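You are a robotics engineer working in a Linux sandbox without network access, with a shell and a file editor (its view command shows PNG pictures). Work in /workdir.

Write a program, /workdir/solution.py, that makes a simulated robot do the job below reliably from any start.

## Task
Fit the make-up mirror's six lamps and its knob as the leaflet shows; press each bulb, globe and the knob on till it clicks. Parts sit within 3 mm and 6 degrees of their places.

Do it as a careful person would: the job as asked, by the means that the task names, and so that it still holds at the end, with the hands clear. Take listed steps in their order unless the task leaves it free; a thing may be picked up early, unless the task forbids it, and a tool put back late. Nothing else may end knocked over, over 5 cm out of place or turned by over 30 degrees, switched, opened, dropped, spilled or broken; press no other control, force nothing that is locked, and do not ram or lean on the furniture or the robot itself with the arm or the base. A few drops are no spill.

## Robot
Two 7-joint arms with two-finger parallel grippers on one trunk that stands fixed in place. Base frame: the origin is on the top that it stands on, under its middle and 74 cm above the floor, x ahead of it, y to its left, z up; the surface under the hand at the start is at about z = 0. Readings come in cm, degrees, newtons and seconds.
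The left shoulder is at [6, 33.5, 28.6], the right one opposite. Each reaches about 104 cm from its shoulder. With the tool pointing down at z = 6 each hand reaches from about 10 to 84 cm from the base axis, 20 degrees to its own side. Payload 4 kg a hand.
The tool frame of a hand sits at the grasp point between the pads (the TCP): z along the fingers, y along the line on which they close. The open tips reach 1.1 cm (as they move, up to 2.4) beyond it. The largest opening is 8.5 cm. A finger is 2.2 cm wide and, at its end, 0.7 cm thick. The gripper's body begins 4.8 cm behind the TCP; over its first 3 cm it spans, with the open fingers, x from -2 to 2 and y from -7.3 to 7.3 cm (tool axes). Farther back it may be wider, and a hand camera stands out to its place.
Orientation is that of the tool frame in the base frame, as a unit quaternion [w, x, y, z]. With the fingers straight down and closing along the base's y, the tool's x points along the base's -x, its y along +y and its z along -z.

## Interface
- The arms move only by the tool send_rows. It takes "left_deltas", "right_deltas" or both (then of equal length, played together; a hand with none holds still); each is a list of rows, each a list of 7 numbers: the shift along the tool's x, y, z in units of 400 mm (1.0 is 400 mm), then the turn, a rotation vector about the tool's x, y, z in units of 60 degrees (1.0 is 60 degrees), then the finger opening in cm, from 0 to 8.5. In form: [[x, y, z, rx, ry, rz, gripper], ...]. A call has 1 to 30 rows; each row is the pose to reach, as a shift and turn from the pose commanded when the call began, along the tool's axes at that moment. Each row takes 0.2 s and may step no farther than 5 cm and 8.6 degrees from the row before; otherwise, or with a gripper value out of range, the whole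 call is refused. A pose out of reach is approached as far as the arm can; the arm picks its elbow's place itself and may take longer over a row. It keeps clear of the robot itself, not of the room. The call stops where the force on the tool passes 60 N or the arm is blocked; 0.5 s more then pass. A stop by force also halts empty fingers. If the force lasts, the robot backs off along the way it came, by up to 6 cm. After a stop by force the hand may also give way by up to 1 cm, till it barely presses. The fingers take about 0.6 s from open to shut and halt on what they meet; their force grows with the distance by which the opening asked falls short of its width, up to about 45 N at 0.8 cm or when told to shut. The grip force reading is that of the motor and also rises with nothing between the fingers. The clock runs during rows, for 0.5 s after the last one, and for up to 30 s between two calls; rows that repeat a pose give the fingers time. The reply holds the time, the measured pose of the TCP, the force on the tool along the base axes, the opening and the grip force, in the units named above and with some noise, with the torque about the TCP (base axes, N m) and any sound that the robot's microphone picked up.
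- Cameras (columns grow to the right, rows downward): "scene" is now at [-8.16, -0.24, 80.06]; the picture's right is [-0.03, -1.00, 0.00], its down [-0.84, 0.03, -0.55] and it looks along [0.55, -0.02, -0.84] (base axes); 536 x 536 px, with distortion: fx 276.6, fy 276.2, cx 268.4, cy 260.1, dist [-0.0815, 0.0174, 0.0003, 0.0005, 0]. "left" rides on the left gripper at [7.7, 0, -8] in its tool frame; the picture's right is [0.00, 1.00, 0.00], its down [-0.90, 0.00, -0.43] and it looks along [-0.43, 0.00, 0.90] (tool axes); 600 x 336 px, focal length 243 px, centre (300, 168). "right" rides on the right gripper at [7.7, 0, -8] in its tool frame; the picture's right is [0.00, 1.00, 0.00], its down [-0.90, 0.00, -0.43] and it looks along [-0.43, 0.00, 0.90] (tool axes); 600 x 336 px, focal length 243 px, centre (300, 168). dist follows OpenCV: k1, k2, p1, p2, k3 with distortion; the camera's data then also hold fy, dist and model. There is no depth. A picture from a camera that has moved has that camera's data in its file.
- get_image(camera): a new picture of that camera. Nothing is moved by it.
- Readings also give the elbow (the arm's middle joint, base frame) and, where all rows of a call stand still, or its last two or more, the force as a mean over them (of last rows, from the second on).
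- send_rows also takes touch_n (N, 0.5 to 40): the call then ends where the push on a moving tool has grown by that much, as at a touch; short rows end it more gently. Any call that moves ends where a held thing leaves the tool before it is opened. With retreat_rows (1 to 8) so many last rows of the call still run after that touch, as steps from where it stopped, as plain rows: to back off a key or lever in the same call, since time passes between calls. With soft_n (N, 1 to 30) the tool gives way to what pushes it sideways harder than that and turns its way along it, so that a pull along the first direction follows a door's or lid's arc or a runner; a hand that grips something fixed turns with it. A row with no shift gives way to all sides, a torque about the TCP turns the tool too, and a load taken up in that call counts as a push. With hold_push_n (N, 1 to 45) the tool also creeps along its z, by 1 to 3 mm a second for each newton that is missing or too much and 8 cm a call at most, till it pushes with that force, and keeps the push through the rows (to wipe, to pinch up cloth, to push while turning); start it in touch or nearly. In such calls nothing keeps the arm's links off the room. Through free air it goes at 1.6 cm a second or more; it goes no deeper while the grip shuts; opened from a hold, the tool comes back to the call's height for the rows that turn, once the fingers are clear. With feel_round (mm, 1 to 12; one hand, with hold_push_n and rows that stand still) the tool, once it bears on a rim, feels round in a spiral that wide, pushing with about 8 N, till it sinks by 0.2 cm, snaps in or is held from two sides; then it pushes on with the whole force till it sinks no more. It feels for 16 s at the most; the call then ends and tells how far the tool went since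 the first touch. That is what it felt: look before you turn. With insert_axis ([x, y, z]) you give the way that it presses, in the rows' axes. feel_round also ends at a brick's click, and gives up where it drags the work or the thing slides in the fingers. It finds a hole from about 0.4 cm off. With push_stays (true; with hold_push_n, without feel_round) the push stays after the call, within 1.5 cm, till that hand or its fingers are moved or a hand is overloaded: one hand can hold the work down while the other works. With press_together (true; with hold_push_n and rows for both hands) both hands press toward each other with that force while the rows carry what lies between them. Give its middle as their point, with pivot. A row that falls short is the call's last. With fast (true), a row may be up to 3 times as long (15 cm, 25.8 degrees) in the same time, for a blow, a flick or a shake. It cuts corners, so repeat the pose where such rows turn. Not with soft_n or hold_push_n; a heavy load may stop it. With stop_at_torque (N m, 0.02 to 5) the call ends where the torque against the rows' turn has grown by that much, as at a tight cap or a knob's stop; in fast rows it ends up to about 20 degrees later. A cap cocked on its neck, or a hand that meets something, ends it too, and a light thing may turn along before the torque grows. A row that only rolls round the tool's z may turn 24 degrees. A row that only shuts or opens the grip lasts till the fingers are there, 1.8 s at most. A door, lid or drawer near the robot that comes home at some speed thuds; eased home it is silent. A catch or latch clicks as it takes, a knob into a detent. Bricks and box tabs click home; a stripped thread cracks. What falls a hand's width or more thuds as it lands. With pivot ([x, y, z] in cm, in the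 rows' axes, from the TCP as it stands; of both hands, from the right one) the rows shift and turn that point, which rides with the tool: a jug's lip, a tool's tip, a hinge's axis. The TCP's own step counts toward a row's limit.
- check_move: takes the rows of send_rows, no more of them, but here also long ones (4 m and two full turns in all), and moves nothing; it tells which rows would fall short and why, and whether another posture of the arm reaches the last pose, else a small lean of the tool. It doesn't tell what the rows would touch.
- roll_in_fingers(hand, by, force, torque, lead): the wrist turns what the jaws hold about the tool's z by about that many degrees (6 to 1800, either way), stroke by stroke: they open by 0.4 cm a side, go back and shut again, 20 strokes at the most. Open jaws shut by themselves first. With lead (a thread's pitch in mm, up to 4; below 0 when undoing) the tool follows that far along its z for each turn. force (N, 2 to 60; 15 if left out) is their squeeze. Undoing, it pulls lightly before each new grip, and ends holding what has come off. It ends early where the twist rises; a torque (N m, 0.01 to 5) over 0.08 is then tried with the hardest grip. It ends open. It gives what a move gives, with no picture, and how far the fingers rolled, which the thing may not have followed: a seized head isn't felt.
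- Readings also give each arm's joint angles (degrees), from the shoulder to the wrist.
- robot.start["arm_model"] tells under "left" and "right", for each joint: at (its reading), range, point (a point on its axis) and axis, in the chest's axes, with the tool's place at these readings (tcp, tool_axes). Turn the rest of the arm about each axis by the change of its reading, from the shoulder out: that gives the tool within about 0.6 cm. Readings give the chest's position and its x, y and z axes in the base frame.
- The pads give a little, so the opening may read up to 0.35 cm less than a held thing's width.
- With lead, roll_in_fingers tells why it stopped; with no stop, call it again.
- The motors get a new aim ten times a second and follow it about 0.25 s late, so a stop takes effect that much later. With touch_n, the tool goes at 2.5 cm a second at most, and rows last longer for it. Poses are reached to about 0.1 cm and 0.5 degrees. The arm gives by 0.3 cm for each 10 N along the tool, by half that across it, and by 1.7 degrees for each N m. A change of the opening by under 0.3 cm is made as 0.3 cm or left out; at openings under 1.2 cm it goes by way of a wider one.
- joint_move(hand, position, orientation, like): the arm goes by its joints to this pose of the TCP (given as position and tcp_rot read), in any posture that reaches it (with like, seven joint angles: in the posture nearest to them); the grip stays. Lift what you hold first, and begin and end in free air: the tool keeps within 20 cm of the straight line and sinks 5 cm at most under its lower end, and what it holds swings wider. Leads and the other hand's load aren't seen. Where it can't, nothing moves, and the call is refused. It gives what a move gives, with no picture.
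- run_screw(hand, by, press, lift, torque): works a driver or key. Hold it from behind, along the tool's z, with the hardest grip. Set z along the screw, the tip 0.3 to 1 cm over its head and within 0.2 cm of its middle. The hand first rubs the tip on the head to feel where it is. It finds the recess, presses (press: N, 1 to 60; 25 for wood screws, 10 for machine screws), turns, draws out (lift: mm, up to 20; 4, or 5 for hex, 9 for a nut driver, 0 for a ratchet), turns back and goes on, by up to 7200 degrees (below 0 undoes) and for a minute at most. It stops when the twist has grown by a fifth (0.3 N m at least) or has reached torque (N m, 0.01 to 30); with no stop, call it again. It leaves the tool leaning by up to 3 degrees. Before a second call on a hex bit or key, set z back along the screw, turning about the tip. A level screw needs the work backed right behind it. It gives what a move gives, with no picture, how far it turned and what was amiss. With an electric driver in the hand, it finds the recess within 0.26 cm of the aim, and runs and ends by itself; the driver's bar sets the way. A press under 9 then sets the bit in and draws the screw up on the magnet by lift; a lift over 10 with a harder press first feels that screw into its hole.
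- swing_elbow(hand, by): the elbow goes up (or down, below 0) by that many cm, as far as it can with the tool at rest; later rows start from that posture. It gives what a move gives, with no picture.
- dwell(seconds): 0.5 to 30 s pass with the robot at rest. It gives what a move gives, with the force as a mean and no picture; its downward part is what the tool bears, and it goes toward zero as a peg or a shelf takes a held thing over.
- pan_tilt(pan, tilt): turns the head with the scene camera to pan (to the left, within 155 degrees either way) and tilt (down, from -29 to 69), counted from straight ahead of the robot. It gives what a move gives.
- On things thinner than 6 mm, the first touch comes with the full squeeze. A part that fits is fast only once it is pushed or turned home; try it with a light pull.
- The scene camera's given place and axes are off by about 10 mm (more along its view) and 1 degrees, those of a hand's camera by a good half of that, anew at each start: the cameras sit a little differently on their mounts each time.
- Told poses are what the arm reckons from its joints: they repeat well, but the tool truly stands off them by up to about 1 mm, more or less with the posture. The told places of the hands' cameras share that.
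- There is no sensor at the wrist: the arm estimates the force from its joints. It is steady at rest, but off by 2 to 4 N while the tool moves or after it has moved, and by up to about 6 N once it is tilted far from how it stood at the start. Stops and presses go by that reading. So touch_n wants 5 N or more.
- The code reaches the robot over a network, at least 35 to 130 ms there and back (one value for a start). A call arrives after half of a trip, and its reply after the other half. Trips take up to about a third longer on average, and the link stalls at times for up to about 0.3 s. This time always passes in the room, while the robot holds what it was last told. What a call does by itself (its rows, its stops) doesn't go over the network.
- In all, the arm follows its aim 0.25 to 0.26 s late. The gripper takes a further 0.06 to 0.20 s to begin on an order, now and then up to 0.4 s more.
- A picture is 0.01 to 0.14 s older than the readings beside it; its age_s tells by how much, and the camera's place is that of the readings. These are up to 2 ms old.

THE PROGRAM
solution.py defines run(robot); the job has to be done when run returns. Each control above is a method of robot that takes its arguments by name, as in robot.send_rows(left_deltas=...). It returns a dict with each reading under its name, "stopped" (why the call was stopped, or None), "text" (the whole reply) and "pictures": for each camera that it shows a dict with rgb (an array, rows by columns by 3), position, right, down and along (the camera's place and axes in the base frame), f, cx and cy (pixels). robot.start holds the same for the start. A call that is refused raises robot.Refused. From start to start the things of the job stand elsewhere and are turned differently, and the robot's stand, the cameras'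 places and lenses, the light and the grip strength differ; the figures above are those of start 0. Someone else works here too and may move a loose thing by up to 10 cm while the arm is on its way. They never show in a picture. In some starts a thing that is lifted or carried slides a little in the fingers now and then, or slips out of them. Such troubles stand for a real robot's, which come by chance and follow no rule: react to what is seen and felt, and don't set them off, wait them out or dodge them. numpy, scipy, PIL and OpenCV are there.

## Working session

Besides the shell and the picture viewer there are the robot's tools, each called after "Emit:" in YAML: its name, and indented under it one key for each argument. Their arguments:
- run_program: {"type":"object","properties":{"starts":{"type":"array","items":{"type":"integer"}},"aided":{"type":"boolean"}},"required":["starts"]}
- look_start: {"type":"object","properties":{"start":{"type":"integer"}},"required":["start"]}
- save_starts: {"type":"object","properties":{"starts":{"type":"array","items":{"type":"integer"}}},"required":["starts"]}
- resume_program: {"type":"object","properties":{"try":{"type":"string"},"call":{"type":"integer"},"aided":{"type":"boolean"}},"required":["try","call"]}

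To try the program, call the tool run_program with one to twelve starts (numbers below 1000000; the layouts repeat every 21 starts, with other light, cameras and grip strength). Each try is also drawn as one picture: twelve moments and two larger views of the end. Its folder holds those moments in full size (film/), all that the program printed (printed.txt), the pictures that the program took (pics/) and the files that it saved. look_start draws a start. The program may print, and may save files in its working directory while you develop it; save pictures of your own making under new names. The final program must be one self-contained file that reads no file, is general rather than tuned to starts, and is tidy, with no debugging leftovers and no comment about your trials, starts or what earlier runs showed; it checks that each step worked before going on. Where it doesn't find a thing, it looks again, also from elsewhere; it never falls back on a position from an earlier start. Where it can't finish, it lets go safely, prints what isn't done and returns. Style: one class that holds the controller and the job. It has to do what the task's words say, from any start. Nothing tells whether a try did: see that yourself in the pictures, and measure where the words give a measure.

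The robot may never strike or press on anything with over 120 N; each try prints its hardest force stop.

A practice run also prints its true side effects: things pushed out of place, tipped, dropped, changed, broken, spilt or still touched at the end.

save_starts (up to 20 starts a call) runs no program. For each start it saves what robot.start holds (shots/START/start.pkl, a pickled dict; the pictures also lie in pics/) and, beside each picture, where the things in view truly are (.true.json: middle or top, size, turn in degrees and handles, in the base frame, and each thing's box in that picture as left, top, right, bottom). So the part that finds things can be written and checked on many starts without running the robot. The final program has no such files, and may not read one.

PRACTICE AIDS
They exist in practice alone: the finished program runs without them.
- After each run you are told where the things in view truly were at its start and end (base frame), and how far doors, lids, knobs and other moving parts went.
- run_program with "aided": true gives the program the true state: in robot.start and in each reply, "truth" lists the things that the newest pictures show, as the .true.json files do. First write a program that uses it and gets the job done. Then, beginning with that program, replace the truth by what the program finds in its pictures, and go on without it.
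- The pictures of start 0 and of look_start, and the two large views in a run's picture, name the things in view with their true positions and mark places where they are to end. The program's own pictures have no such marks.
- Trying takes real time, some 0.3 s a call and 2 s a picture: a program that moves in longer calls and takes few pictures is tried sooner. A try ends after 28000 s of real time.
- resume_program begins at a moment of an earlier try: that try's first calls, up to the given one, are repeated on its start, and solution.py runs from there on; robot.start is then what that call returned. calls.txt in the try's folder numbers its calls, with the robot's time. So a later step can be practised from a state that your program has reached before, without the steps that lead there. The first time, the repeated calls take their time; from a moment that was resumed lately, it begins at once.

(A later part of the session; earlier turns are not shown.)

```bash
cd /workdir && sed -n 1,420p src/core.py
```

```text
"""Fits the six lamps and the knob of the make-up mirror, in the leaflet's order.

Lengths are in cm and angles in degrees. Poses are 4 x 4 matrices in the base frame. A part's
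frame lies in the middle of its foot, with z along its axis and x along a bulb's blade.
"""
from itertools import product
from types import SimpleNamespace as Record

import cv2
import numpy as np
from numpy.linalg import inv, norm
from scipy import ndimage
from scipy.optimize import least_squares, linear_sum_assignment
from scipy.spatial.transform import Rotation


# ---------------------------------------------------------------- geometry

def shift(x=0.0, y=0.0, z=0.0):
    pose = np.eye(4)
    pose[:3, 3] = x, y, z
    return pose


def turn(x=0.0, y=0.0, z=0.0):
    """The turn by a rotation vector."""
    pose = np.eye(4)
    pose[:3, :3] = Rotation.from_rotvec([x, y, z], degrees=True).as_matrix()
    return pose


def downward(x, y, z, yaw):
    """A tool pose with the fingers straight down."""
    return shift(x, y, z) @ turn(z=yaw) @ turn(y=180)


def rotation_vector(pose):
    return Rotation.from_matrix(pose[:3, :3]).as_rotvec(degrees=True)


def apply(pose, points):
    return np.asarray(points) @ pose[:3, :3].T + pose[:3, 3]


def unit(vector):
    return vector / max(norm(vector), 1e-9)


def angle(a, b):
    """The angle between two unit vectors."""
    return np.degrees(np.arccos(np.clip(a @ b, -1, 1)))


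def lattice(xs, ys, zs):
    return np.array(list(product(xs, ys, zs)), float)


def rings(*levels):
    """Points of a solid of revolution, given as (height, radius) pairs."""
    around = np.linspace(0, 2 * np.pi, 36, endpoint=False)
    return np.concatenate([np.c_[r * np.cos(around), r * np.sin(around), z + 0 * around] for z, r in levels])


def solid(top, half_x=0.0, half_y=0.0, radius=0.0, dome=0.0):
    """An obstacle: a column under the pose `top`, its plan a rounded rectangle."""
    return inv(top), half_x, half_y, radius, dome


def distance(points, solids):
    """How far each point is from the nearest obstacle; below zero inside one."""
    def corner(a, b):
        return np.hypot(np.maximum(a, 0), np.maximum(b, 0)) + np.minimum(np.maximum(a, b), 0)

    nearest = np.full(points.shape[:-1], np.inf)
    for frame, half_x, half_y, radius, dome in solids:
        local = apply(frame, points)
        beside = corner(abs(local[..., 0]) - half_x, abs(local[..., 1]) - half_y) - radius
        nearest = np.minimum(nearest, corner(beside, local[..., 2]) - dome)
    return nearest


# ---------------------------------------------------------------- the robot and the things of the job

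SIDE = {'left': 1, 'right': -1}
OTHER = {'left': 'right', 'right': 'left'}
UP = np.array([0.0, 0.0, 1.0])

# waist: where the pads hold a part, above its foot. entry, home: the foot's height over the table
# where the part meets its seat and where it is fitted. The kinds stand in the leaflet's order.
KINDS = {
    'collar': Record(count=6, height=1.0, radius=2.2, waist=0.8, entry=5.2, home=3.2),
    'bulb': Record(count=6, height=3.9, radius=0.78, waist=2.85, entry=5.2, home=4.3),
    'globe': Record(count=6, height=5.45, radius=2.4, waist=3.1, entry=5.2, home=4.2),
    'knob': Record(count=1, height=1.8, radius=1.3, waist=1.3, entry=4.4, home=3.2),
}
TABLE_COLOUR = np.float32([-0.12, 0, -0.10])  # The logarithm of each channel over the green one.
BLADE_THICKNESS = 0.45
ENTERED = 0.45  # A part whose foot is so far under the rim of its seat can be let go.
FRAME_TOP, SOCKET_TOP, TRAY_FLOOR, TRAY_RIM = 3.2, 5.2, 0.5, 1.1
SOCKETS = lattice([-9, 0, 9], [13.7, -13.7], [0])
SPINDLE = np.array([11.55, 0, 0])
# Where a blade is tried in its slot, the likeliest first: along the slot, across it, and turned.
PECKS = sorted(product((0, 0.12, -0.12), (0, 0.2, -0.2), (0, 12, -12, 24, -24)),
               key=lambda peck: norm(np.divide(peck, (0.15, 0.22, 14))))

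BALL = rings(*[(3.1 + 2.4 * np.sin(a), 2.4 * np.cos(a)) for a in np.radians(np.arange(-50, 90, 8))])
NECK = rings((0, 1.5), (1.4, 1.5))
GLASS = rings((1.7, 0.75), (3.6, 0.75), (3.85, 0.65), (3.95, 0.45))
BASE = np.r_[rings((0.9, 0.8), (1.7, 0.8)), lattice([-0.5, 0.5], [-0.22, 0.22], [0])]
BODIES = {'collar': rings((0, 2.2), (1, 2.2)), 'bulb': np.r_[GLASS, BASE], 'globe': np.r_[BALL, NECK],
          'knob': rings((0, 1.3), (1.8, 1.3))}

# What a thing looks like: convex pieces as (colour, +1 or -1 for a hole, depth of a wall, points).
STANDING = {
    'collar': [('brass', 1, 0.85, rings((0.9, 2.2), (1.05, 2.05))), ('brass', -1, 0.85, rings((0.9, 1.36)))],
    'bulb': [('yellow', 1, 0, GLASS)],
    'globe': [('white', 1, 0, BALL), ('white', 1, 0, NECK)],
    'knob': [('brass', 1, 1.6, rings((1.65, 1.3), (1.8, 1.15)))],
}
TOPPLED = {
    'collar': [('brass', 1, 0, BODIES['collar'])] + [('brass', -1, 0, rings((z, 1.36))) for z in (0.1, 0.9)],
    'bulb': [('yellow', 1, 0, GLASS), ('white', 1, 0, BASE)],
    'globe': STANDING['globe'],
    'knob': [('brass', 1, 0, BODIES['knob'])],
}
MIRROR = [('pink', 1, 0, lattice([-14, 14], [-18, 18], [0, FRAME_TOP]))]
TRAY = [('tray', 1, 0, np.concatenate([rings((0.3, 0.9), (1, 0.9)) + corner
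                                       for corner in lattice([-14, 14], [-9.5, 9.5], [0])]))]
LEAFLET_CORNER = [('table', -1, 0, np.r_[lattice([0, -6], [-5, 5], [0]), lattice([-6], [-5, 5], [8.2])])]
# For a first guess from above: the kind, its tilt, and the height, radius and width of its ring or spot.
RESTS = [('collar', 0, 1.0, 1.8, 0.4), ('bulb', 0, 3.4, 0, 0.6), ('bulb', 90, 0.8, 0, 0.6), ('globe', 0, 3.1, 0, 1.6),
         ('knob', 0, 1.8, 0, 0.9), ('knob', 90, 1.3, 0, 0.9)]
FALLS = [('collar', 20, 1.5, 1.8, 0.4), ('collar', 50, 2.0, 0, 1.6), ('collar', 80, 2.2, 0, 1.2),
         ('bulb', 70, 1.5, 0, 0.6), ('bulb', 110, 1.0, 0, 0.6),
         ('globe', 80, 2.4, 0, 1.6), ('globe', 125, 2.4, 0, 1.6)]
# The ways in which a fit may move a thing, each as a shift and a turn.
FREE = np.diag([1.0, 1, 1, 30, 30, 30])
SLIDE, SLIDE_AND_TURN = FREE[:2], FREE[[0, 1, 5]]


def fingertip(opening):
    """How far the fingertips reach beyond the TCP."""
    return float(np.interp(opening, [0, 1.6, 4.4, 6.5, 8.5], [2.38, 2.42, 2.17, 1.75, 1.06]))


def finger_pieces(opening):
    """Points on the convex pieces of both fingers, in the tool frame."""
    tip, half = fingertip(opening), opening / 2
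    pad = lattice(np.linspace(-1.1, 1.1, 5), [half, half + 0.38, half + 0.75], [tip, tip - 1.8, tip - 3.6])
    joint = lattice([-1.4, 0, 1.4], [half, half + 1.5], [tip - 3.7])
    bend = lattice([-1.4, 0, 1.4], [half + 3.2], [tip - 4.5])
    knuckle = lattice([-2, 0, 2], np.linspace(half + 0.5, 6.9, 4), [-5.3])
    return [piece * [1, side, 1] for piece in (pad, np.r_[joint, bend], np.r_[bend, knuckle]) for side in (1, -1)]


def hand_points(opening):
    """Points on the fingers, the camera and the wrist, in the tool frame."""
    wrist = rings((-8, 4), (-13, 5), (-19, 5), (-25, 5.5), (-31, 6))[::3]
    return np.concatenate(finger_pieces(opening) + [lattice([5.5, 7.7, 9.2], [-1.5, 0, 1.5], [-7]), wrist])


def stands(pose):
    return pose[2, 2] > 0.99


def heading(pose):
    """Where a toppled part's top points."""
    return np.degrees(np.arctan2(pose[1, 2], pose[0, 2]))


def middle(kind, pose):
    return apply(pose, UP * KINDS[kind].height / 2)


def part_solid(kind, pose):
    spec = KINDS[kind]
    if pose[2, 2] < 0.7:
        top = middle(kind, pose) + UP * spec.radius
        return solid(shift(*top) @ turn(z=heading(pose)), spec.height / 2, spec.radius)
    if kind == 'globe':
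        return solid(pose @ shift(z=spec.height - spec.radius), dome=spec.radius)
    return solid(pose @ shift(z=spec.height), radius=spec.radius)


def swap_ends(part):
    """Takes the part's other end for its top, leaving its looks as they are."""
    swap = shift(z=KINDS[part.kind].height) @ turn(x=180)
    part.pose = part.pose @ swap
    part.shape = [(colour, sign, -wall, apply(swap, points)) for colour, sign, wall, points in part.shape]


def awkwardness(kind, pose):
    """How unhandy a part is when left so. A bulb is best lying with its blade on edge."""
    tilt = angle(pose[:3, 2], UP)
    if kind == 'bulb':
        return 0.3 * abs(tilt - 90) + 10 * abs(pose[2, 1])
    if kind == 'collar':
        return 0.5 * min(tilt, 180 - tilt)
    return min(tilt if kind == 'globe' else 0.3 * tilt, 16 + abs(tilt - 80) / 4)


# ---------------------------------------------------------------- pictures

def balanced(rgb):
    """The picture without the camera's colour cast, which shows on the mint table. Highlights stay white."""
    image = cv2.GaussianBlur(rgb.astype(np.float32), (0, 0), 0.7) + 8
    cast, light = np.log(image / image[..., 1:2]) - TABLE_COLOUR, image.max(2)
    table = (abs(cast.sum(2) + 0.05) < 0.14) & (abs(cast[..., 0] - cast[..., 2]) < 0.4) & (light > 90) & (light < 240)
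    image = rgb / np.exp(np.median(cast[table], axis=0) if table.mean() > 0.02 else 0)
    clipped = np.clip((rgb - 245.0) / 8, 0, 1)
    return np.minimum(image + clipped * (image.max(2, keepdims=True) - image), 255).astype(np.float32)


def glints(shine, edge):
    """Of the shining patches, those that end at an edge. Glare on the table fades out instead."""
    patches, count = ndimage.label(shine > 0)
    borders = ndimage.maximum_filter(patches, 7)[patches == 0]
    share = np.bincount(borders, edge[patches == 0], count + 1) / (np.bincount(borders, None, count + 1) + 1)
    return shine * (share[patches] > 0.25)


def colour_maps(rgb):
    """For each colour of the job a map from 0 to 1."""
    def ramp(value, low, high):
        return np.clip((value - low) / (high - low), 0, 1)

    image = cv2.GaussianBlur(rgb, (0, 0), 0.7) + 8
    red, _, blue = np.moveaxis(np.log(image / image[..., 1:2]), 2, 0)
    light, bright = image.max(2), image[..., :2].min(2)
    shine = ramp(bright - max(np.percentile(bright, 99.8), 225), -28, -10) * ramp(red, -0.06, -0.03)
    green, tint, lit = -(red + blue) / 2, abs(red - blue) / 2, ramp(light, 50, 80)
    yellow = ramp(-blue, 0.22, 0.5) * ramp(red, -0.25, -0.1)
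    return {
        'yellow': yellow,
        'brass': np.maximum(yellow, glints(shine, np.maximum(yellow, bright < 190))),
        'white': ramp(abs(green), 0.09, 0.03) * ramp(tint, 0.14, 0.07) * lit,
        'table': ramp(green, 0.03, 0.08) * ramp(tint, 0.12, 0.06) * lit,
        'tray': np.maximum(ramp(blue, 0.1, 0.35), ramp(-red, 0.2, 0.45) * ramp(blue, -0.2, -0.1)),
        'pink': ramp(red, 0.08, 0.22) * ramp(abs(blue - 0.09), 0.2, 0.12),
    }


def project(view, points, camera=None):
    local = apply(inv(view.camera if camera is None else camera), points)
    return local[..., :2] / np.maximum(local[..., 2:], 0.5) * view.focal + view.centre


def sample(image, pixels):
    return cv2.remap(image, pixels.astype(np.float32), None, cv2.INTER_LINEAR)


def hide(view, points):
    """Leaves what lies behind these points out of all further matching."""
    points = points[apply(inv(view.camera), points)[:, 2] > 1]
    if len(points):
        hull = cv2.convexHull(project(view, points).round().astype(np.int32))
        cv2.fillConvexPoly(view.free, hull, 0)
        cv2.polylines(view.free, [hull], True, 0, 3)


def find_slots(view):
    """The pixels of black spots that have white all around them and the size of a socket's slot."""
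    grey = view.rgb.min(2)
    filled = cv2.morphologyEx(grey, cv2.MORPH_CLOSE, cv2.getStructuringElement(cv2.MORPH_ELLIPSE, (17, 17)))
    labels, _ = ndimage.label(np.pad(((grey < 0.7 * filled) & (filled > 100))[4:-4, 4:-4], 4))
    slots = []
    for label, box in enumerate(ndimage.find_objects(labels), 1):
        box = tuple(slice(span.start - 4, span.stop + 4) for span in box)
        spot = labels[box] == label
        if not 8 <= spot.sum() <= 600:
            continue
        wide = ndimage.binary_dilation(spot, iterations=2)
        rim = view.rgb[box][ndimage.binary_dilation(wide) & ~wide] + 1.0
        white, black = np.median(rim.min(1)), grey[box][spot].min()
        if np.percentile(rim.min(1) / rim.max(1), 25) < 0.78 or np.percentile(rim.min(1), 15) < 0.65 * white:
            continue
        depth = (white - grey[box]) / max(white - black, 1)
        row, column = ndimage.center_of_mass(np.clip(depth / 0.7 - 0.15, 0, 1) * wide + 1e-6)
        pixel = np.array([column + box[1].start, row + box[0].start])
        sides = np.diff(on_level(view, pixel + np.array([[1, 0], [0, 0], [0, 1]]), SOCKET_TOP), axis=0)
        if black < 0.5 * white and 0.3 < spot.sum() * norm(np.cross(*sides)) < 1.2:
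            slots.append(pixel)
    return np.reshape(slots, (-1, 2))


def shows_bore(view, pose):
    """Whether the upper face of a knob has a dark hole in its middle."""
    face = apply(pose, [rings((KINDS['knob'].height, radius)) for radius in (0.08, 0.16, 0.24, 0.6, 0.75, 0.9)])
    red = sample(view.rgb[..., 0].copy(), project(view, face))
    return np.percentile(red[:3], 20) < 0.7 * np.percentile(red[3:], 20)


def on_level(view, pixels, height):
    """The points at this height that the pixels show."""
    rays = np.c_[(pixels - view.centre) / view.focal, np.ones(len(pixels))] @ view.camera[:3, :3].T
    return view.camera[:3, 3] + rays * (height - view.camera[2, 3]) / rays[:, 2:]


def outlines(views, shape, pose):
    """Per view and piece: its map, points on the outline, their normals and the pixels per cm."""
    for view in views:
        depth, drawn = apply(inv(view.camera), pose[:3, 3])[2], []
        if depth < 4:
            continue
        for colour, sign, wall, points in shape:
            points = apply(pose, points)
            pixels = project(view, points)
            hull = cv2.convexHull(pixels.astype(np.float32), returnPoints=False)[:, 0]
            hull = np.r_[hull, hull[0]]
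            edges = np.diff(pixels[hull], axis=0)
            lengths = norm(edges, axis=1) + 1e-9
            at = np.interp(np.linspace(0.01, 0.99, 40) * lengths.sum(), np.r_[0, lengths.cumsum()], range(len(hull)))
            k = at.astype(int)
            points = points[hull[k]] + (at - k)[:, None] * (points[hull[k + 1]] - points[hull[k]])
            outward = edges[:, ::-1] * [1, -1] / lengths[:, None]
            drawn.append(Record(colour=colour, sign=sign, wall=wall, points=points, normals=sign * outward[k],
                                sides=outward, reach=(outward * pixels[hull[:-1]]).sum(1)))
        for piece in drawn:
            pixels = project(view, piece.points)
            shown = ((project(view, piece.points - piece.wall * pose[:3, 2]) - pixels) * piece.normals).sum(1) < 1
            for other in drawn:
                if other is not piece and (other.colour, other.sign) == (piece.colour, piece.sign):
                    shown &= ((pixels + piece.normals) @ other.sides.T > other.reach).any(1) == (piece.sign > 0)
            if shown.any():
                yield view, view.maps[piece.colour], piece.points[shown], piece.normals[shown], view.focal / depth


def contrast(views, shape, pose, offsets=np.zeros((1, 3)), gap=0.25):
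    """For each offset of the pose: how well the colour ends at the outline, up to 1."""
    total, seen = np.zeros(len(offsets)), np.zeros(len(offsets))
    for view, colour, points, normals, scale in outlines(views, shape, pose):
        pixels, step = project(view, points + offsets[:, None]), normals * max(gap * scale, 1.5)
        free = sample(view.free, pixels - step) * sample(view.free, pixels + step)
        total += (free * (sample(colour, pixels - step) - sample(colour, pixels + step))).sum(1)
        seen += free.sum(1)
    return total / np.maximum(seen, 18 * min(len(views), 2))


def refine(views, shape, pose, moves, gap=0.25, steps=4):
    """Brings the outline onto the colour's edge by robust least squares, using only these moves."""
    for _ in range(steps):
        pivot = apply(pose, shape[0][3].mean(0))
        slopes, misses, weights = [np.zeros((0, len(moves) + 1))], [np.zeros(0)], [np.zeros(0)]
        for view, colour, points, normals, scale in outlines(views, shape, pose):
            pixels, along = project(view, points), np.linspace(-1, 1, 13) * max(1.2 * gap * scale, 3)
            lines = pixels + along[:, None, None] * normals
            fall = np.clip(-np.diff(sample(colour, lines), axis=0), 0, 1) * sample(view.free, lines).min(0)
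            misses.append((along[1:] + along[:-1]) / 2 @ fall ** 2 / ((fall ** 2).sum(0) + 1e-9))
            weights.append(np.minimum(fall.sum(0), 1) ** 2)
            moved = points + (moves[:, None, :3] + np.cross(np.radians(moves[:, None, 3:]), points - pivot)) / 100
            slopes.append(np.c_[100 * ((project(view, moved) - pixels) * normals).sum(2).T, np.ones(len(points))])
        slopes, misses, weights = map(np.concatenate, (slopes, misses, weights))
        trust = weights
        for _ in range(4):
            step = np.linalg.solve(slopes.T * trust @ slopes + 4 * np.eye(len(moves) + 1), slopes.T * trust @ misses)
            trust = weights / (1 + ((slopes @ step - misses) / (3 * gap)) ** 2)
        step = step[:-1] @ moves
        pose = shift(*pivot + step[:3]) @ turn(*step[3:]) @ shift(*-pivot) @ pose
    return pose, contrast(views, shape, pose, gap=gap)[0]


def locate(views, shape, poses, reach, moves, gap=0.25, lifts=(0,)):
    """The best fit that starts from one of the poses, shifted within reach, and its contrast."""
    steps = np.linspace(-reach, reach, 2 * int(np.ceil(reach / gap)) + 1)
    offsets = lattice(steps, steps, lifts)
    scores = [contrast(views, shape, pose, offsets, gap) - 0.02 * norm(offsets, axis=1) / reach for pose in poses]
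    which, where = np.unravel_index(np.argmax(scores), np.shape(scores))
    return refine(views, shape, shift(*offsets[where]) @ poses[which], moves, gap)


def find_spots(views, floor, colour, height, radius, width):
    """Points of a grid on the floor, a quarter of a cm apart, over which a ring or spot shows."""
    total = seen = 0
    for view in views:
        pixels = project(view, floor + UP * height)
        free = sample(view.free, pixels)
        total, seen = total + free * sample(view.maps[colour], pixels), seen + free
    span = np.hypot(*np.mgrid[-20:21, -20:21]) / 4
    inner, around = np.exp(-((span - radius) / width) ** 2), np.exp(-(span / (radius + 2.5 * width)) ** 2)
    match = cv2.filter2D(total / np.maximum(seen, 1), -1, inner / inner.sum() - 0.7 * around / around.sum())
    peaks = (match == ndimage.maximum_filter(match, 5)) & (match > 0.18)
    return floor[peaks][np.argsort(-match[peaks])[:20]]


def guess_parts(views, floor, attitudes, kinds):
    """For each attitude of these kinds and each spot of its colour, the part that fits best there."""
    for attitude in (attitude for attitude in attitudes if attitude[0] in kinds):
        kind, tilt, *looks = attitude
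        shape, lying = (TOPPLED if tilt else STANDING)[kind], turn(y=tilt)
        centre = apply(lying, shape[0][3]).mean(0)
        lying = shift(-centre[0], 0, -apply(lying, BODIES[kind])[:, 2].min()) @ lying
        yaws = range(0, 360, 15 if kind == 'bulb' else 30) if tilt else [0]
        for spot in find_spots(views, floor, shape[0][0], *looks):
            poses = [shift(*spot) @ turn(z=yaw) @ lying for yaw in yaws]
            if attitude in RESTS:
                pose, score = locate(views, shape, poses, 0.5, SLIDE_AND_TURN if tilt else SLIDE)
            else:
                pose, _ = locate(views, shape, poses, 1.0, FREE, 0.4, (0, 0.6, 1.2))
                pose, score = refine(views, shape, pose, FREE)
                pose = shift(*pose[:3, 3]) @ turn(z=heading(pose)) @ turn(y=angle(pose[:3, 2], UP))
            # The knob's plain outline also fits pieces of other parts.
            doubt = 0.16 * (len(kinds) > 1) + 0.06 * (tilt > 0) if kind == 'knob' else 0.12 * (attitude in FALLS)
            yield Record(kind=kind, pose=pose, shape=shape, score=score * (1 - doubt))


# ---------------------------------------------------------------- the controller and the job

class MirrorFitter:
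    """Drives both arms through the job. A step that goes wrong raises RuntimeError."""

    def __init__(self, robot):
        self.robot = robot
        self.reading = robot.start
        self.aim = {hand: self.tool(hand) for hand in SIDE}
        self.opening = {hand: 8.5 for hand in SIDE}
        self.mount = {hand: np.eye(4) for hand in SIDE}
        self.held = {hand: None for hand in SIDE}
        self.clicks = 0
        self.mirror = None
        self.trays = {}
```

```bash
cd /workdir && sed -n 420,840p src/core.py
```

```text
        self.trays = {}
        self.leaflet = {}
        self.parts = []
        self.fitted = {kind: set() for kind in KINDS}
        self.tallest = TRAY_FLOOR + KINDS['globe'].height
        self.knob_top = UP
        self.failed = []
        self.unsure = list(SIDE)

    # ------------------------------------------------------------ arms

    def tool(self, hand):
        w, x, y, z = self.reading[hand + '_tcp_rot']
        pose = shift(*self.reading[hand + '_position'])
        pose[:3, :3] = Rotation.from_quat([x, y, z, w]).as_matrix()
        return pose

    def width(self, hand):
        return self.reading[hand + '_gripper_width']

    def force(self, hand):
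        return np.array(self.reading[hand + '_wrist_force'])

    def shoulder(self, hand):
        return np.add(self.robot.start['arm_model'][hand]['point'][1], self.robot.start['chest position'])

    def posture(self, hand, pose):
        """With the elbow up: the stretch from shoulder to wrist, the wrist's bend and its roll."""
        model = self.robot.start['arm_model'][hand]
        joints, axes, tool = np.array(model['point']), np.array(model['axis']), np.array(model['tool_axes'])
        upper, fore = norm(joints[3] - joints[1]), norm(joints[5] - joints[3])
        span = pose[:3, 3] - norm(model['tcp'] - joints[5]) * pose[:3, 2] - self.shoulder(hand)
        stretch, out = norm(span), unit(span)
        along = (upper ** 2 - fore ** 2 + stretch ** 2) / (2 * stretch)
        forearm = unit(span - along * out - np.sqrt(max(upper ** 2 - along ** 2, 0)) * unit(UP - out[2] * out))
        hinge = np.cross(forearm, pose[:3, 2]) @ pose[:3, :2]
        roll = np.degrees(np.arctan2(*hinge) - np.arctan2(*tool[:2] @ axes[5])) + self.roll(hand, model['at'])
        return stretch, angle(forearm, pose[:3, 2]), (roll + 180) % 360 - 180

    def roll(self, hand, joint_angles=None):
        """The last joint's angle, counted about the tool's z."""
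        model = self.robot.start['arm_model'][hand]
        joint_angles = self.reading[hand + '_joint angles'] if joint_angles is None else joint_angles
        return joint_angles[6] * np.sign(np.dot(model['axis'][6], model['tool_axes'][2]))

    def strain(self, hand, pose):
        """0 for an easy pose, rising toward the arm's limits, and infinite past them."""
        stretch, bend, roll = self.posture(hand, pose)
        near = np.array([(stretch - 65) / 6.5, (32 - stretch) / 6, (28 - bend) / 14, (bend - 95) / 15,
                         (abs(roll) - 135) / 28]).clip(0)
        return np.inf if near.max() > 1 else 4 * near @ near

    def send(self, hand, poses, **options):
        """Plays one row per pose. Tells whether they all ran."""
        start, rows = self.aim[hand], []
        for pose in poses:
            delta = inv(start) @ pose
            rows.append([*map(float, np.r_[delta[:3, 3] / 40, rotation_vector(delta) / 60, self.opening[hand]])])
        self.reading = self.robot.send_rows(**{hand + '_deltas': rows}, **options)
        self.clicks += self.reading['text'].count('snap')
        self.aim[hand] = poses[-1]
        if self.reading['stopped'] and 'touch_n' in options and norm(rotation_vector(inv(start) @ poses[-1])) < 2:
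            way = unit(poses[-1][:3, 3] - start[:3, 3])
            self.aim[hand] = shift(*way * (way @ (self.tool(hand) - start)[:3, 3])) @ start
        elif self.reading['stopped'] or 'feel_round' in options:
            self.aim[hand] = self.tool(hand)
        part = self.held[hand]
        if part and self.width(hand) < part.width - min(0.35, part.width / 2):
            self.held[hand] = None
            raise RuntimeError(f'the {part.kind} slipped out of the {hand} hand')
        return not self.reading['stopped']

    def line(self, hand, start, goal, roll, step):
        """Poses on a straight way, turning the way round that the wrist's range allows."""
        tilt = angle(start[:3, 2], goal[:3, 2])
        swing = tilt * unit(np.cross(start[:3, 2], goal[:3, 2]))
        twist = rotation_vector(inv(turn(*swing) @ start) @ goal)[2]
        if abs(twist) > 2:
            twist += 360 * round((self.posture(hand, goal)[2] - roll - twist) / 360)
        way = (goal - start)[:3, 3]
        count = int(np.ceil(max(norm(way) / step, np.hypot(twist, tilt) / 8, 1)))
        poses = [turn(*swing * k / count) @ start @ turn(z=twist * k / count) for k in range(1, count + 1)]
        for k, pose in enumerate(poses, 1):
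            pose[:3, 3] = start[:3, 3] + way * k / count
        return poses, roll + twist

    def move(self, hand, *goals):
        """Goes through free air by way of the goals, and makes sure that the last is reached."""
        for _ in range(3):
            poses, start, roll = [], self.aim[hand], self.roll(hand)
            for goal in goals:
                leg, roll = self.line(hand, start, goal, roll, 4.0)
                poses, start = poses + poses[-1:] + leg, goal
            for first in range(0, len(poses), 20):
                if not self.send(hand, poses[first:first + 20]):
                    raise RuntimeError(f'the {hand} arm was stopped: {self.reading["stopped"]}')
            miss = inv(start) @ self.tool(hand)
            if norm(miss[:3, 3]) < 0.3 and norm(rotation_vector(miss)) < 1.5:
                self.aim[hand] = start @ shift(*0.3 * miss[:3, 3]) @ turn(*0.3 * rotation_vector(miss))
                return
            self.aim[hand], goals = self.tool(hand), goals[-1:]
        raise RuntimeError(f'the {hand} arm fell short of its goal')

    def step_over(self, hand, goal):
        """Goes straight up to the goal's height before it goes sideways or turns."""
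        self.move(hand, shift(z=max(0, goal[2, 3] - self.aim[hand][2, 3])) @ self.aim[hand], goal)

    def feel(self, hand, goal, step=0.5, touch=7):
        """Goes slowly toward the goal. Tells whether it touched something on the way."""
        poses, _ = self.line(hand, self.aim[hand], goal, self.roll(hand), step)
        for first in range(0, len(poses), 30):
            if not self.send(hand, poses[first:first + 30], touch_n=touch):
                return True
        return False

    def grip(self, hand, opening):
        self.opening[hand] = opening
        self.send(hand, [self.aim[hand]] * 2)

    def let_go(self, hand):
        part, self.held[hand] = self.held[hand], None
        self.grip(hand, part.width + 1.3)

    def raised(self, hand, pose):
        """The pose, lifted until the hand and what it holds pass over everything."""
        points, part = hand_points(self.opening[hand]), self.held[hand]
        if part:
            points = np.r_[points, apply(part.grip, BODIES[part.kind])]
        return shift(z=max(0, self.tallest + 1.4 - apply(pose, points)[:, 2].min())) @ pose

    def travel(self, hand, goal, opening=None):
        """Goes up, over and to the raised goal; beside the leaflet it only slides along x."""
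        if opening is not None:
            self.opening[hand] = opening
        start, goal = self.raised(hand, self.aim[hand]), self.raised(hand, goal)
        out, back = (shift(max(0, 35 - pose[0, 3])) @ pose for pose in (start, goal))
        stops = [start, out, back] if norm((goal - start)[:2, 3]) > 3 or norm(goal - start) > 3 else [start]
        self.move(hand, *[a for a, b in zip(stops, stops[1:] + [goal]) if norm(a - b) > 0.01], goal)

    def parking_place(self, hand):
        return downward(44, 48 * SIDE[hand], 24, 90 * SIDE[hand])

    def parked(self, hand):
        return norm(self.aim[hand] - self.parking_place(hand)) < 1

    def park(self, hand):
        """Takes the hand out of the other's way, and there brings the arm into its posture with the elbow up."""
        if self.parked(hand):
            return
        place, elbow_up = self.parking_place(hand), [21 * SIDE[hand], 25, 0, 90, 0, 65, 110]
        self.travel(hand, place)
        if abs(np.subtract(self.reading[hand + '_joint angles'], elbow_up)).max() > 30:
            orientation = np.roll(Rotation.from_matrix(place[:3, :3]).as_quat(), 1)
            self.reading = self.robot.joint_move(hand=hand, position=place[:3, 3].tolist(),
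                                                 orientation=orientation.tolist(), like=elbow_up)
            self.aim[hand] = self.tool(hand)

    # ------------------------------------------------------------ finding things

    def look(self, hand):
        picture = self.robot.get_image(camera=hand)['pictures'][hand]
        told = shift(*picture['position'])
        told[:3, :3] = Rotation.from_matrix(np.c_[picture['right'], picture['down'], picture['along']]).as_matrix()
        rgb = balanced(picture['rgb'])
        view = Record(rgb=rgb, maps=colour_maps(rgb), told=told, camera=told @ self.mount[hand], focal=picture['f'],
                      centre=np.array([picture['cx'], picture['cy']]), free=np.ones(rgb.shape[:2], np.float32))
        for piece in finger_pieces(self.width(hand)):
            hide(view, apply(self.tool(hand), np.r_[piece, piece - 2 * UP]))
        return view

    def look_from(self, hand, x, y, z, yaw, tilt=0):
        """Takes a picture from a place in the mirror's frame; y and yaw count toward the hand's side."""
        self.travel(hand, self.mirror @ downward(x, y * SIDE[hand], z, yaw * SIDE[hand]) @ turn(y=tilt))
        return self.look(hand)

    def find_mirror(self, hand):
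        """Finds the pink frame in front of the robot, from more places if need be."""
        views = []
        for x, y, yaw in ((44, 0, 180), (46, 8, 90), (46, 2, 270), (50, 14, 180)):
            self.travel(hand, downward(x, y * SIDE[hand], 28, yaw * SIDE[hand]) @ turn(y=10))
            views.append(self.look(hand))
            pose, _ = locate(views, MIRROR, [shift(47) @ turn(z=k) for k in (-12, 0, 12)], 18, SLIDE_AND_TURN, 1.5)
            pose, score = locate(views, MIRROR, [pose], 3, SLIDE_AND_TURN, 1.5)
            if score > 0.6:
                self.mirror = pose
                return
        raise RuntimeError('the mirror was not found')

    def calibrate(self, hand, rise):
        """Finds how the camera sits on its mount, and the mirror's exact place, from the sockets' slots."""
        sightings = []
        places = ((0, 8, 22, 180), (0, 8, 14, 270), (-4, 14, 12, 180), (0, 17, 12, 90), (0, 14, 24, 90),
                  (0, 11, 12, 250), (4, 12, 13, 160), (0, 14, 14, 110))
        for count, (x, y, z, yaw) in enumerate(places, 1):
            view = self.look_from(hand, x, y, z + rise, yaw)
            pixels = find_slots(view)
            for socket in SOCKETS + UP * SOCKET_TOP:
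                gaps = norm(on_level(view, pixels, SOCKET_TOP) - apply(self.mirror, socket), axis=1)
                if (gaps < 2.5).any():
                    sightings.append((view, socket, pixels[gaps.argmin()]))
            if count < 5:
                continue

            def poses(errors):
                return shift(*errors[:3]) @ turn(*errors[3:6]), self.mirror @ shift(*errors[6:8]) @ turn(z=errors[8])

            def misses(errors):
                mount, mirror = poses(errors)
                pixel_misses = [project(view, apply(mirror, socket), view.told @ mount) - pixel
                                for view, socket, pixel in sightings]
                return np.concatenate([0.2 * errors[:6], *pixel_misses])

            fit = least_squares(misses, np.zeros(9), loss='soft_l1', f_scale=0.4)
            fit = least_squares(misses, fit.x, loss='cauchy', f_scale=0.4)
            if (norm(fit.fun[6:].reshape(-1, 2), axis=1) < 0.8).sum() >= max(13, 0.7 * len(sightings)):
                self.mount[hand], self.mirror = poses(fit.x)
                return
        raise RuntimeError(f'the {hand} camera did not see the sockets well enough')

    def take_stock(self):
        """Surveys the sides that may have changed, and searches more widely while a part is missing."""
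        while self.unsure:
            self.survey(self.unsure[-1])
            self.unsure.pop()
        for hand in SIDE:
            if any(len(self.loose(kind)) + len(self.fitted[kind]) < spec.count for kind, spec in KINDS.items()):
                self.survey(hand, thorough=True)

    def loose(self, kind):
        return sorted((part for part in self.parts if part.kind == kind), key=lambda part: -part.score)

    def survey(self, hand, thorough=False):
        """Looks over the hand's side of the table and lists the loose parts on it anew."""
        self.park(OTHER[hand])
        side = SIDE[hand]
        places = [(-4, 49, 24, 90, 10), (-4, 38, 24, 90, 10), (-4, 27, 24, 90, 10), (-8, 20, 24, 90, 10)]
        if thorough:
            places += [(x, y, 22, 180, 15) for x, y in ((-8, 8), (6, 8), (6, 26), (6, 46), (-11, 46), (-11, 26))]
        views = [self.look_from(hand, *place) for place in places]
        tray, score = locate(views, TRAY, [self.mirror @ shift(y=32.5 * side)], 10, SLIDE_AND_TURN, 1)
        if score > 0.5:
            self.trays[hand], _ = locate(views, TRAY, [tray], 1, SLIDE_AND_TURN)
        if hand not in self.leaflet:
            corner = self.mirror @ shift(-20, 17 * side)
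            seen, score = locate(views, LEAFLET_CORNER, [corner], 12, SLIDE_AND_TURN, 0.8)
            self.leaflet[hand] = seen if score > 0.25 else corner
        self.parts = [part for part in self.parts if side * (part.pose - self.mirror)[1, 3] < 0]
        wedge = np.concatenate([lattice([-x], side * np.arange(-30, 6, 5), [0, 1.37 * x]) for x in range(24)])
        for view in views:
            for socket in SOCKETS:
                hide(view, apply(self.mirror, socket + rings((FRAME_TOP, 1.2), (SOCKET_TOP, 1.2))))
            for kind in KINDS:
                for seat in self.fitted[kind]:
                    hide(view, apply(self.seat(kind, seat), BODIES[kind]))
            hide(view, apply(self.leaflet[hand], wedge))
        if thorough:
            self.search(views, np.arange(-14, 14, 0.25), side * np.arange(-2, 18, 0.25), FRAME_TOP, 0.5)
        for view in views:
            hide(view, apply(self.mirror, lattice(range(-14, 15, 4), range(-18, 19, 4), [0, FRAME_TOP])))
        self.search(views, np.arange(-38, 24, 0.25), side * np.arange(0, 64, 0.25), 0, 0.4 if thorough else 0.5)

    def search(self, views, xs, ys, level, least):
        """Adds the loose parts that the views show in an area: first the plain cases, then the rest."""
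        area = apply(self.mirror, lattice(xs, ys, [0])).reshape(len(xs), len(ys), 3)
        area[..., 2] = np.maximum(self.floor(area), level)
        lacking = [kind for kind, spec in KINDS.items() if len(self.fitted[kind]) < spec.count]
        for attitudes, enough in ((RESTS, 0.8), (RESTS + FALLS, least)):
            guesses = list(guess_parts(views, area, attitudes, lacking))
            for part in guesses:
                part.score *= 1 - 0.15 * self.cuts_rim(part)
            for part in sorted(guesses, key=lambda part: -part.score):
                room = distance(middle(part.kind, part.pose), [part_solid(p.kind, p.pose) for p in self.parts])
                if room > 0.1 and min(part.score, contrast(views, part.shape, part.pose)[0]) > enough:
                    if part.kind == 'bulb' and stands(part.pose):
                        # It stands in a holder, whose slot runs along the tray.
                        tray = self.trays.get(self.nearer(part.pose), self.mirror)
                        part.pose = shift(*part.pose[:3, 3] + 0.1 * UP) @ turn(*rotation_vector(tray))
                    self.parts.append(part)
                    for view in views:
                        hide(view, apply(part.pose, BODIES[part.kind]))

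    def floor(self, points):
        """The height of the table or tray under the points."""
        height = np.zeros(np.shape(points)[:-1])
        for tray in self.trays.values():
            height[(abs(apply(inv(tray), points)[..., :2]) < [15, 10.5]).all(-1)] = TRAY_FLOOR
        return height

    def cuts_rim(self, part):
        """Whether the part, lying as guessed, would go through the rim of a tray."""
        points = apply(part.pose, BODIES[part.kind])
        on_tray = self.floor(points[points[:, 2] < TRAY_RIM - 0.3]) > 0
        return 0.17 * len(on_tray) < on_tray.sum() < 0.83 * len(on_tray)

    def seat(self, kind, seat):
        """The pose of a part that is fitted."""
        place = SPINDLE if kind == 'knob' else SOCKETS[seat]
        return self.mirror @ shift(*place + UP * KINDS[kind].home) @ turn(z=90)

    def obstacles(self, but=None):
        """All that the hand must keep clear of, the table first."""
        solids = [solid(shift(z=-0.4), 200, 200), solid(self.mirror @ shift(z=FRAME_TOP - 0.4), 14, 18)]
        solids += [solid(self.mirror @ shift(*socket + UP * SOCKET_TOP), radius=1.2) for socket in SOCKETS]
        solids += [solid(shift(*self.shoulder(hand) + 8 * UP), radius=7) for hand in SIDE]
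        for hand, tray in self.trays.items():
            solids += [solid(tray @ shift(14.75 * k, 0, TRAY_RIM - 0.05), 0.25, 10.5) for k in (1, -1)]
            solids += [solid(tray @ shift(0, 10.25 * k, TRAY_RIM - 0.05), 15, 0.25) for k in (1, -1)]
            for x in (-10.5, -3, 4.5):
                solids.append(solid(tray @ shift(x, -7.2 * SIDE[hand], 1.5), radius=1.1))
                solids.append(solid(tray @ shift(x, 6.4 * SIDE[hand], TRAY_RIM - 0.05), radius=0.85))
        for hand, corner in self.leaflet.items():
            solids.append(solid(corner @ shift(-9.65, -6 * SIDE[hand], 13.25) @ turn(y=54) @ shift(z=0.5), 16.5, 11.5))
        solids += [part_solid(kind, self.seat(kind, seat)) for kind in KINDS for seat in self.fitted[kind]]
        return solids + [part_solid(part.kind, part.pose) for part in self.parts if part is not but]

    # ------------------------------------------------------------ taking and putting down

    def grasps(self, part):
        """Ways to take a part. A toppled one is pinched by its blade, or else taken only to be laid better."""
        spec, floor, found = KINDS[part.kind], apply(part.pose, BODIES[part.kind])[:, 2].min(), []

        def offer(along, yaw, width, cost, pitches=(0,), leans=(0,), asides=(0,), spares=(0.7, 0.35)):
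            for pitch, lean, aside, hold, spare in product(pitches, leans, asides, (0.22, 0.65), spares):
                pose = downward(*apply(part.pose, UP * along), yaw) @ turn(y=pitch) @ turn(x=lean) @ shift(aside)
                lowest = pose[2, 3] - 1.1 * abs(pose[2, 0]) - (width / 2 + spare + 0.4) * abs(pose[2, 1])
                depth = min(1.0, (floor + hold - lowest) / pose[2, 2])
                if depth < 0.1 or depth == 1 and hold > 0.5:
                    continue
                extra = 0.1 * abs(pitch) + 0.3 * abs(lean) + 2 * abs(aside)
                extra += 4 * (0.7 - spare) + 12 * max(0, 0.55 - depth)
                if part.kind != 'bulb':
                    # Best along the part's axis, and with the camera above it.
                    extra += (angle(pose[:3, 2], -part.pose[:3, 2]) / 30) ** 2 + 4 * max(0, -pose[2, 0])
                found.append(Record(pose=pose @ shift(z=depth - fingertip(width)), opening=width + 2 * spare,
                                    width=width, cost=cost + extra))

        pitches, across = range(-54, 55, 9), 2 * spec.radius
        if stands(part.pose):
            for yaw in range(0, 360, 15):
                cost = 2 * (part.kind == 'bulb' and yaw % 180 != 90)
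                offer(spec.waist, rotation_vector(part.pose)[2] + yaw, across, cost, (0, -18, 18))
        elif part.kind != 'bulb':
            along = 0.9 + 0.4 * part.pose[2, 2] if part.kind == 'knob' else spec.waist
            for yaw in range(0, 360, 45 if part.pose[2, 2] < -0.99 else 180):
                offer(along, heading(part.pose) + yaw, across, 8, pitches, (0, -10, 10), (0, -0.5, 0.5))
        else:
            if abs(part.pose[2, 2]) < 0.1:
                offer(-0.5, heading(part.pose), BLADE_THICKNESS, 0, leans=(0, -10, 10), spares=(0.7, 0.45))
            for yaw, along, width in ((0, 1.8, across), (0, 3.0, across), (90, spec.height / 2, spec.height)):
                for half_turn in (0, 180):
                    offer(along, heading(part.pose) + yaw + half_turn, width, 12 + 2 * (yaw > 0),
                          pitches, (0, -8, 8), (0, -0.6, 0.6), (0.35,))
        return found

    def nearer(self, pose):
        return 'left' if pose[1, 3] > self.mirror[1, 3] else 'right'

    def choose(self, hand, options, obstacles):
        """The option with the best mix of room for the hand, ease for the arm and its own cost, or None."""
        for option in options:
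            option.cost += (self.strain(hand, option.pose) + self.strain(hand, shift(z=9) @ option.pose)
                            + 0.004 * abs(self.posture(hand, option.pose)[2] - self.roll(hand)))
        options = [option for option in options if option.cost < np.inf]
        if options:
            bodies = {(opening, width): np.concatenate([hand_points(opening)] + finger_pieces(width)[:2])
                      for opening, width in {(option.opening, option.width) for option in options}}
            points = np.array([apply(option.pose, bodies[option.opening, option.width]) for option in options])
            for option, room in zip(options, distance(points, obstacles).min(1)):
                option.cost += 15 * max(0, 0.5 - room) + 25 * (room < 0.05) if room > -0.2 else np.inf
        return min((option for option in options if option.cost < np.inf), key=lambda o: o.cost, default=None)

    def plan_grasp(self, hand, part):
        """The best grasp that is unlike those that have failed, or None."""
        options = self.grasps(part)
        for option in options:
            option.cost += sum(12 * np.exp(-2 * norm(option.pose - pose) ** 2) for pose in self.failed)
        return self.choose(hand, options, self.obstacles(but=part))

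    def sight(self, hand, part, moves=SLIDE):
        """The part's pose, measured anew from where the hand stands, or None where it isn't seen."""
        view, top = self.look(hand), apply(part.pose, BODIES[part.kind])[:, 2].max()
        for other in self.parts:
            points = apply(other.pose, BODIES[other.kind])
            if points[:, 2].max() > top + 0.5:
                hide(view, points)
        pose, score = locate([view], part.shape, [part.pose], 0.75, moves)
        if score < 0.15:
            return None
        return pose if score > 0.35 else part.pose

    def examine_knob(self, hand, knob):
        """Looks straight down on the knob, to tell whether it stands, lies or is upside down."""
        x, y, _ = middle('knob', knob.pose)
        poses = [downward(x, y, 13, yaw) @ shift(-6.5) for yaw in range(45, 316, 45)]
        self.travel(hand, min(poses, key=lambda pose: self.strain(hand, pose) + abs(self.posture(hand, pose)[2]) / 50))
        view, steps = self.look(hand), np.arange(-2, 2, 0.25)
        floor = lattice(x + steps, y + steps, [apply(knob.pose, BODIES['knob'])[:, 2].min()]).reshape(len(steps), -1, 3)
        seen = max(guess_parts([view], floor, RESTS, ['knob']), key=lambda part: part.score, default=None)
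        if seen is None or seen.score < 0.3:
            raise RuntimeError('the knob is not where it was')
        knob.pose, knob.shape = seen.pose, seen.shape
        if shows_bore(view, knob.pose) if stands(knob.pose) else knob.pose[:3, 2] @ self.knob_top < 0:
            swap_ends(knob)

    def pick(self, hand, part, grasp):
        """Takes a part, watching it on the way down. Tells whether it can go on to its seat in that grip."""
        self.park(OTHER[hand])
        try:
            if part.kind == 'knob':
                self.examine_knob(hand, part)
                grasp = self.plan_grasp(hand, part) or grasp
            self.travel(hand, grasp.pose, grasp.opening)
            seen = self.sight(hand, part, SLIDE if abs(part.pose[2, 2]) > 0.99 else SLIDE_AND_TURN)
            if seen is None:
                raise RuntimeError(f'the {part.kind} is not where it was')
            part.pose = seen
            grasp = self.plan_grasp(hand, part) or grasp
            self.travel(hand, grasp.pose, grasp.opening)
            self.reach_down(hand, part, grasp)
            self.close_on(hand, part, grasp)
        except RuntimeError:
```

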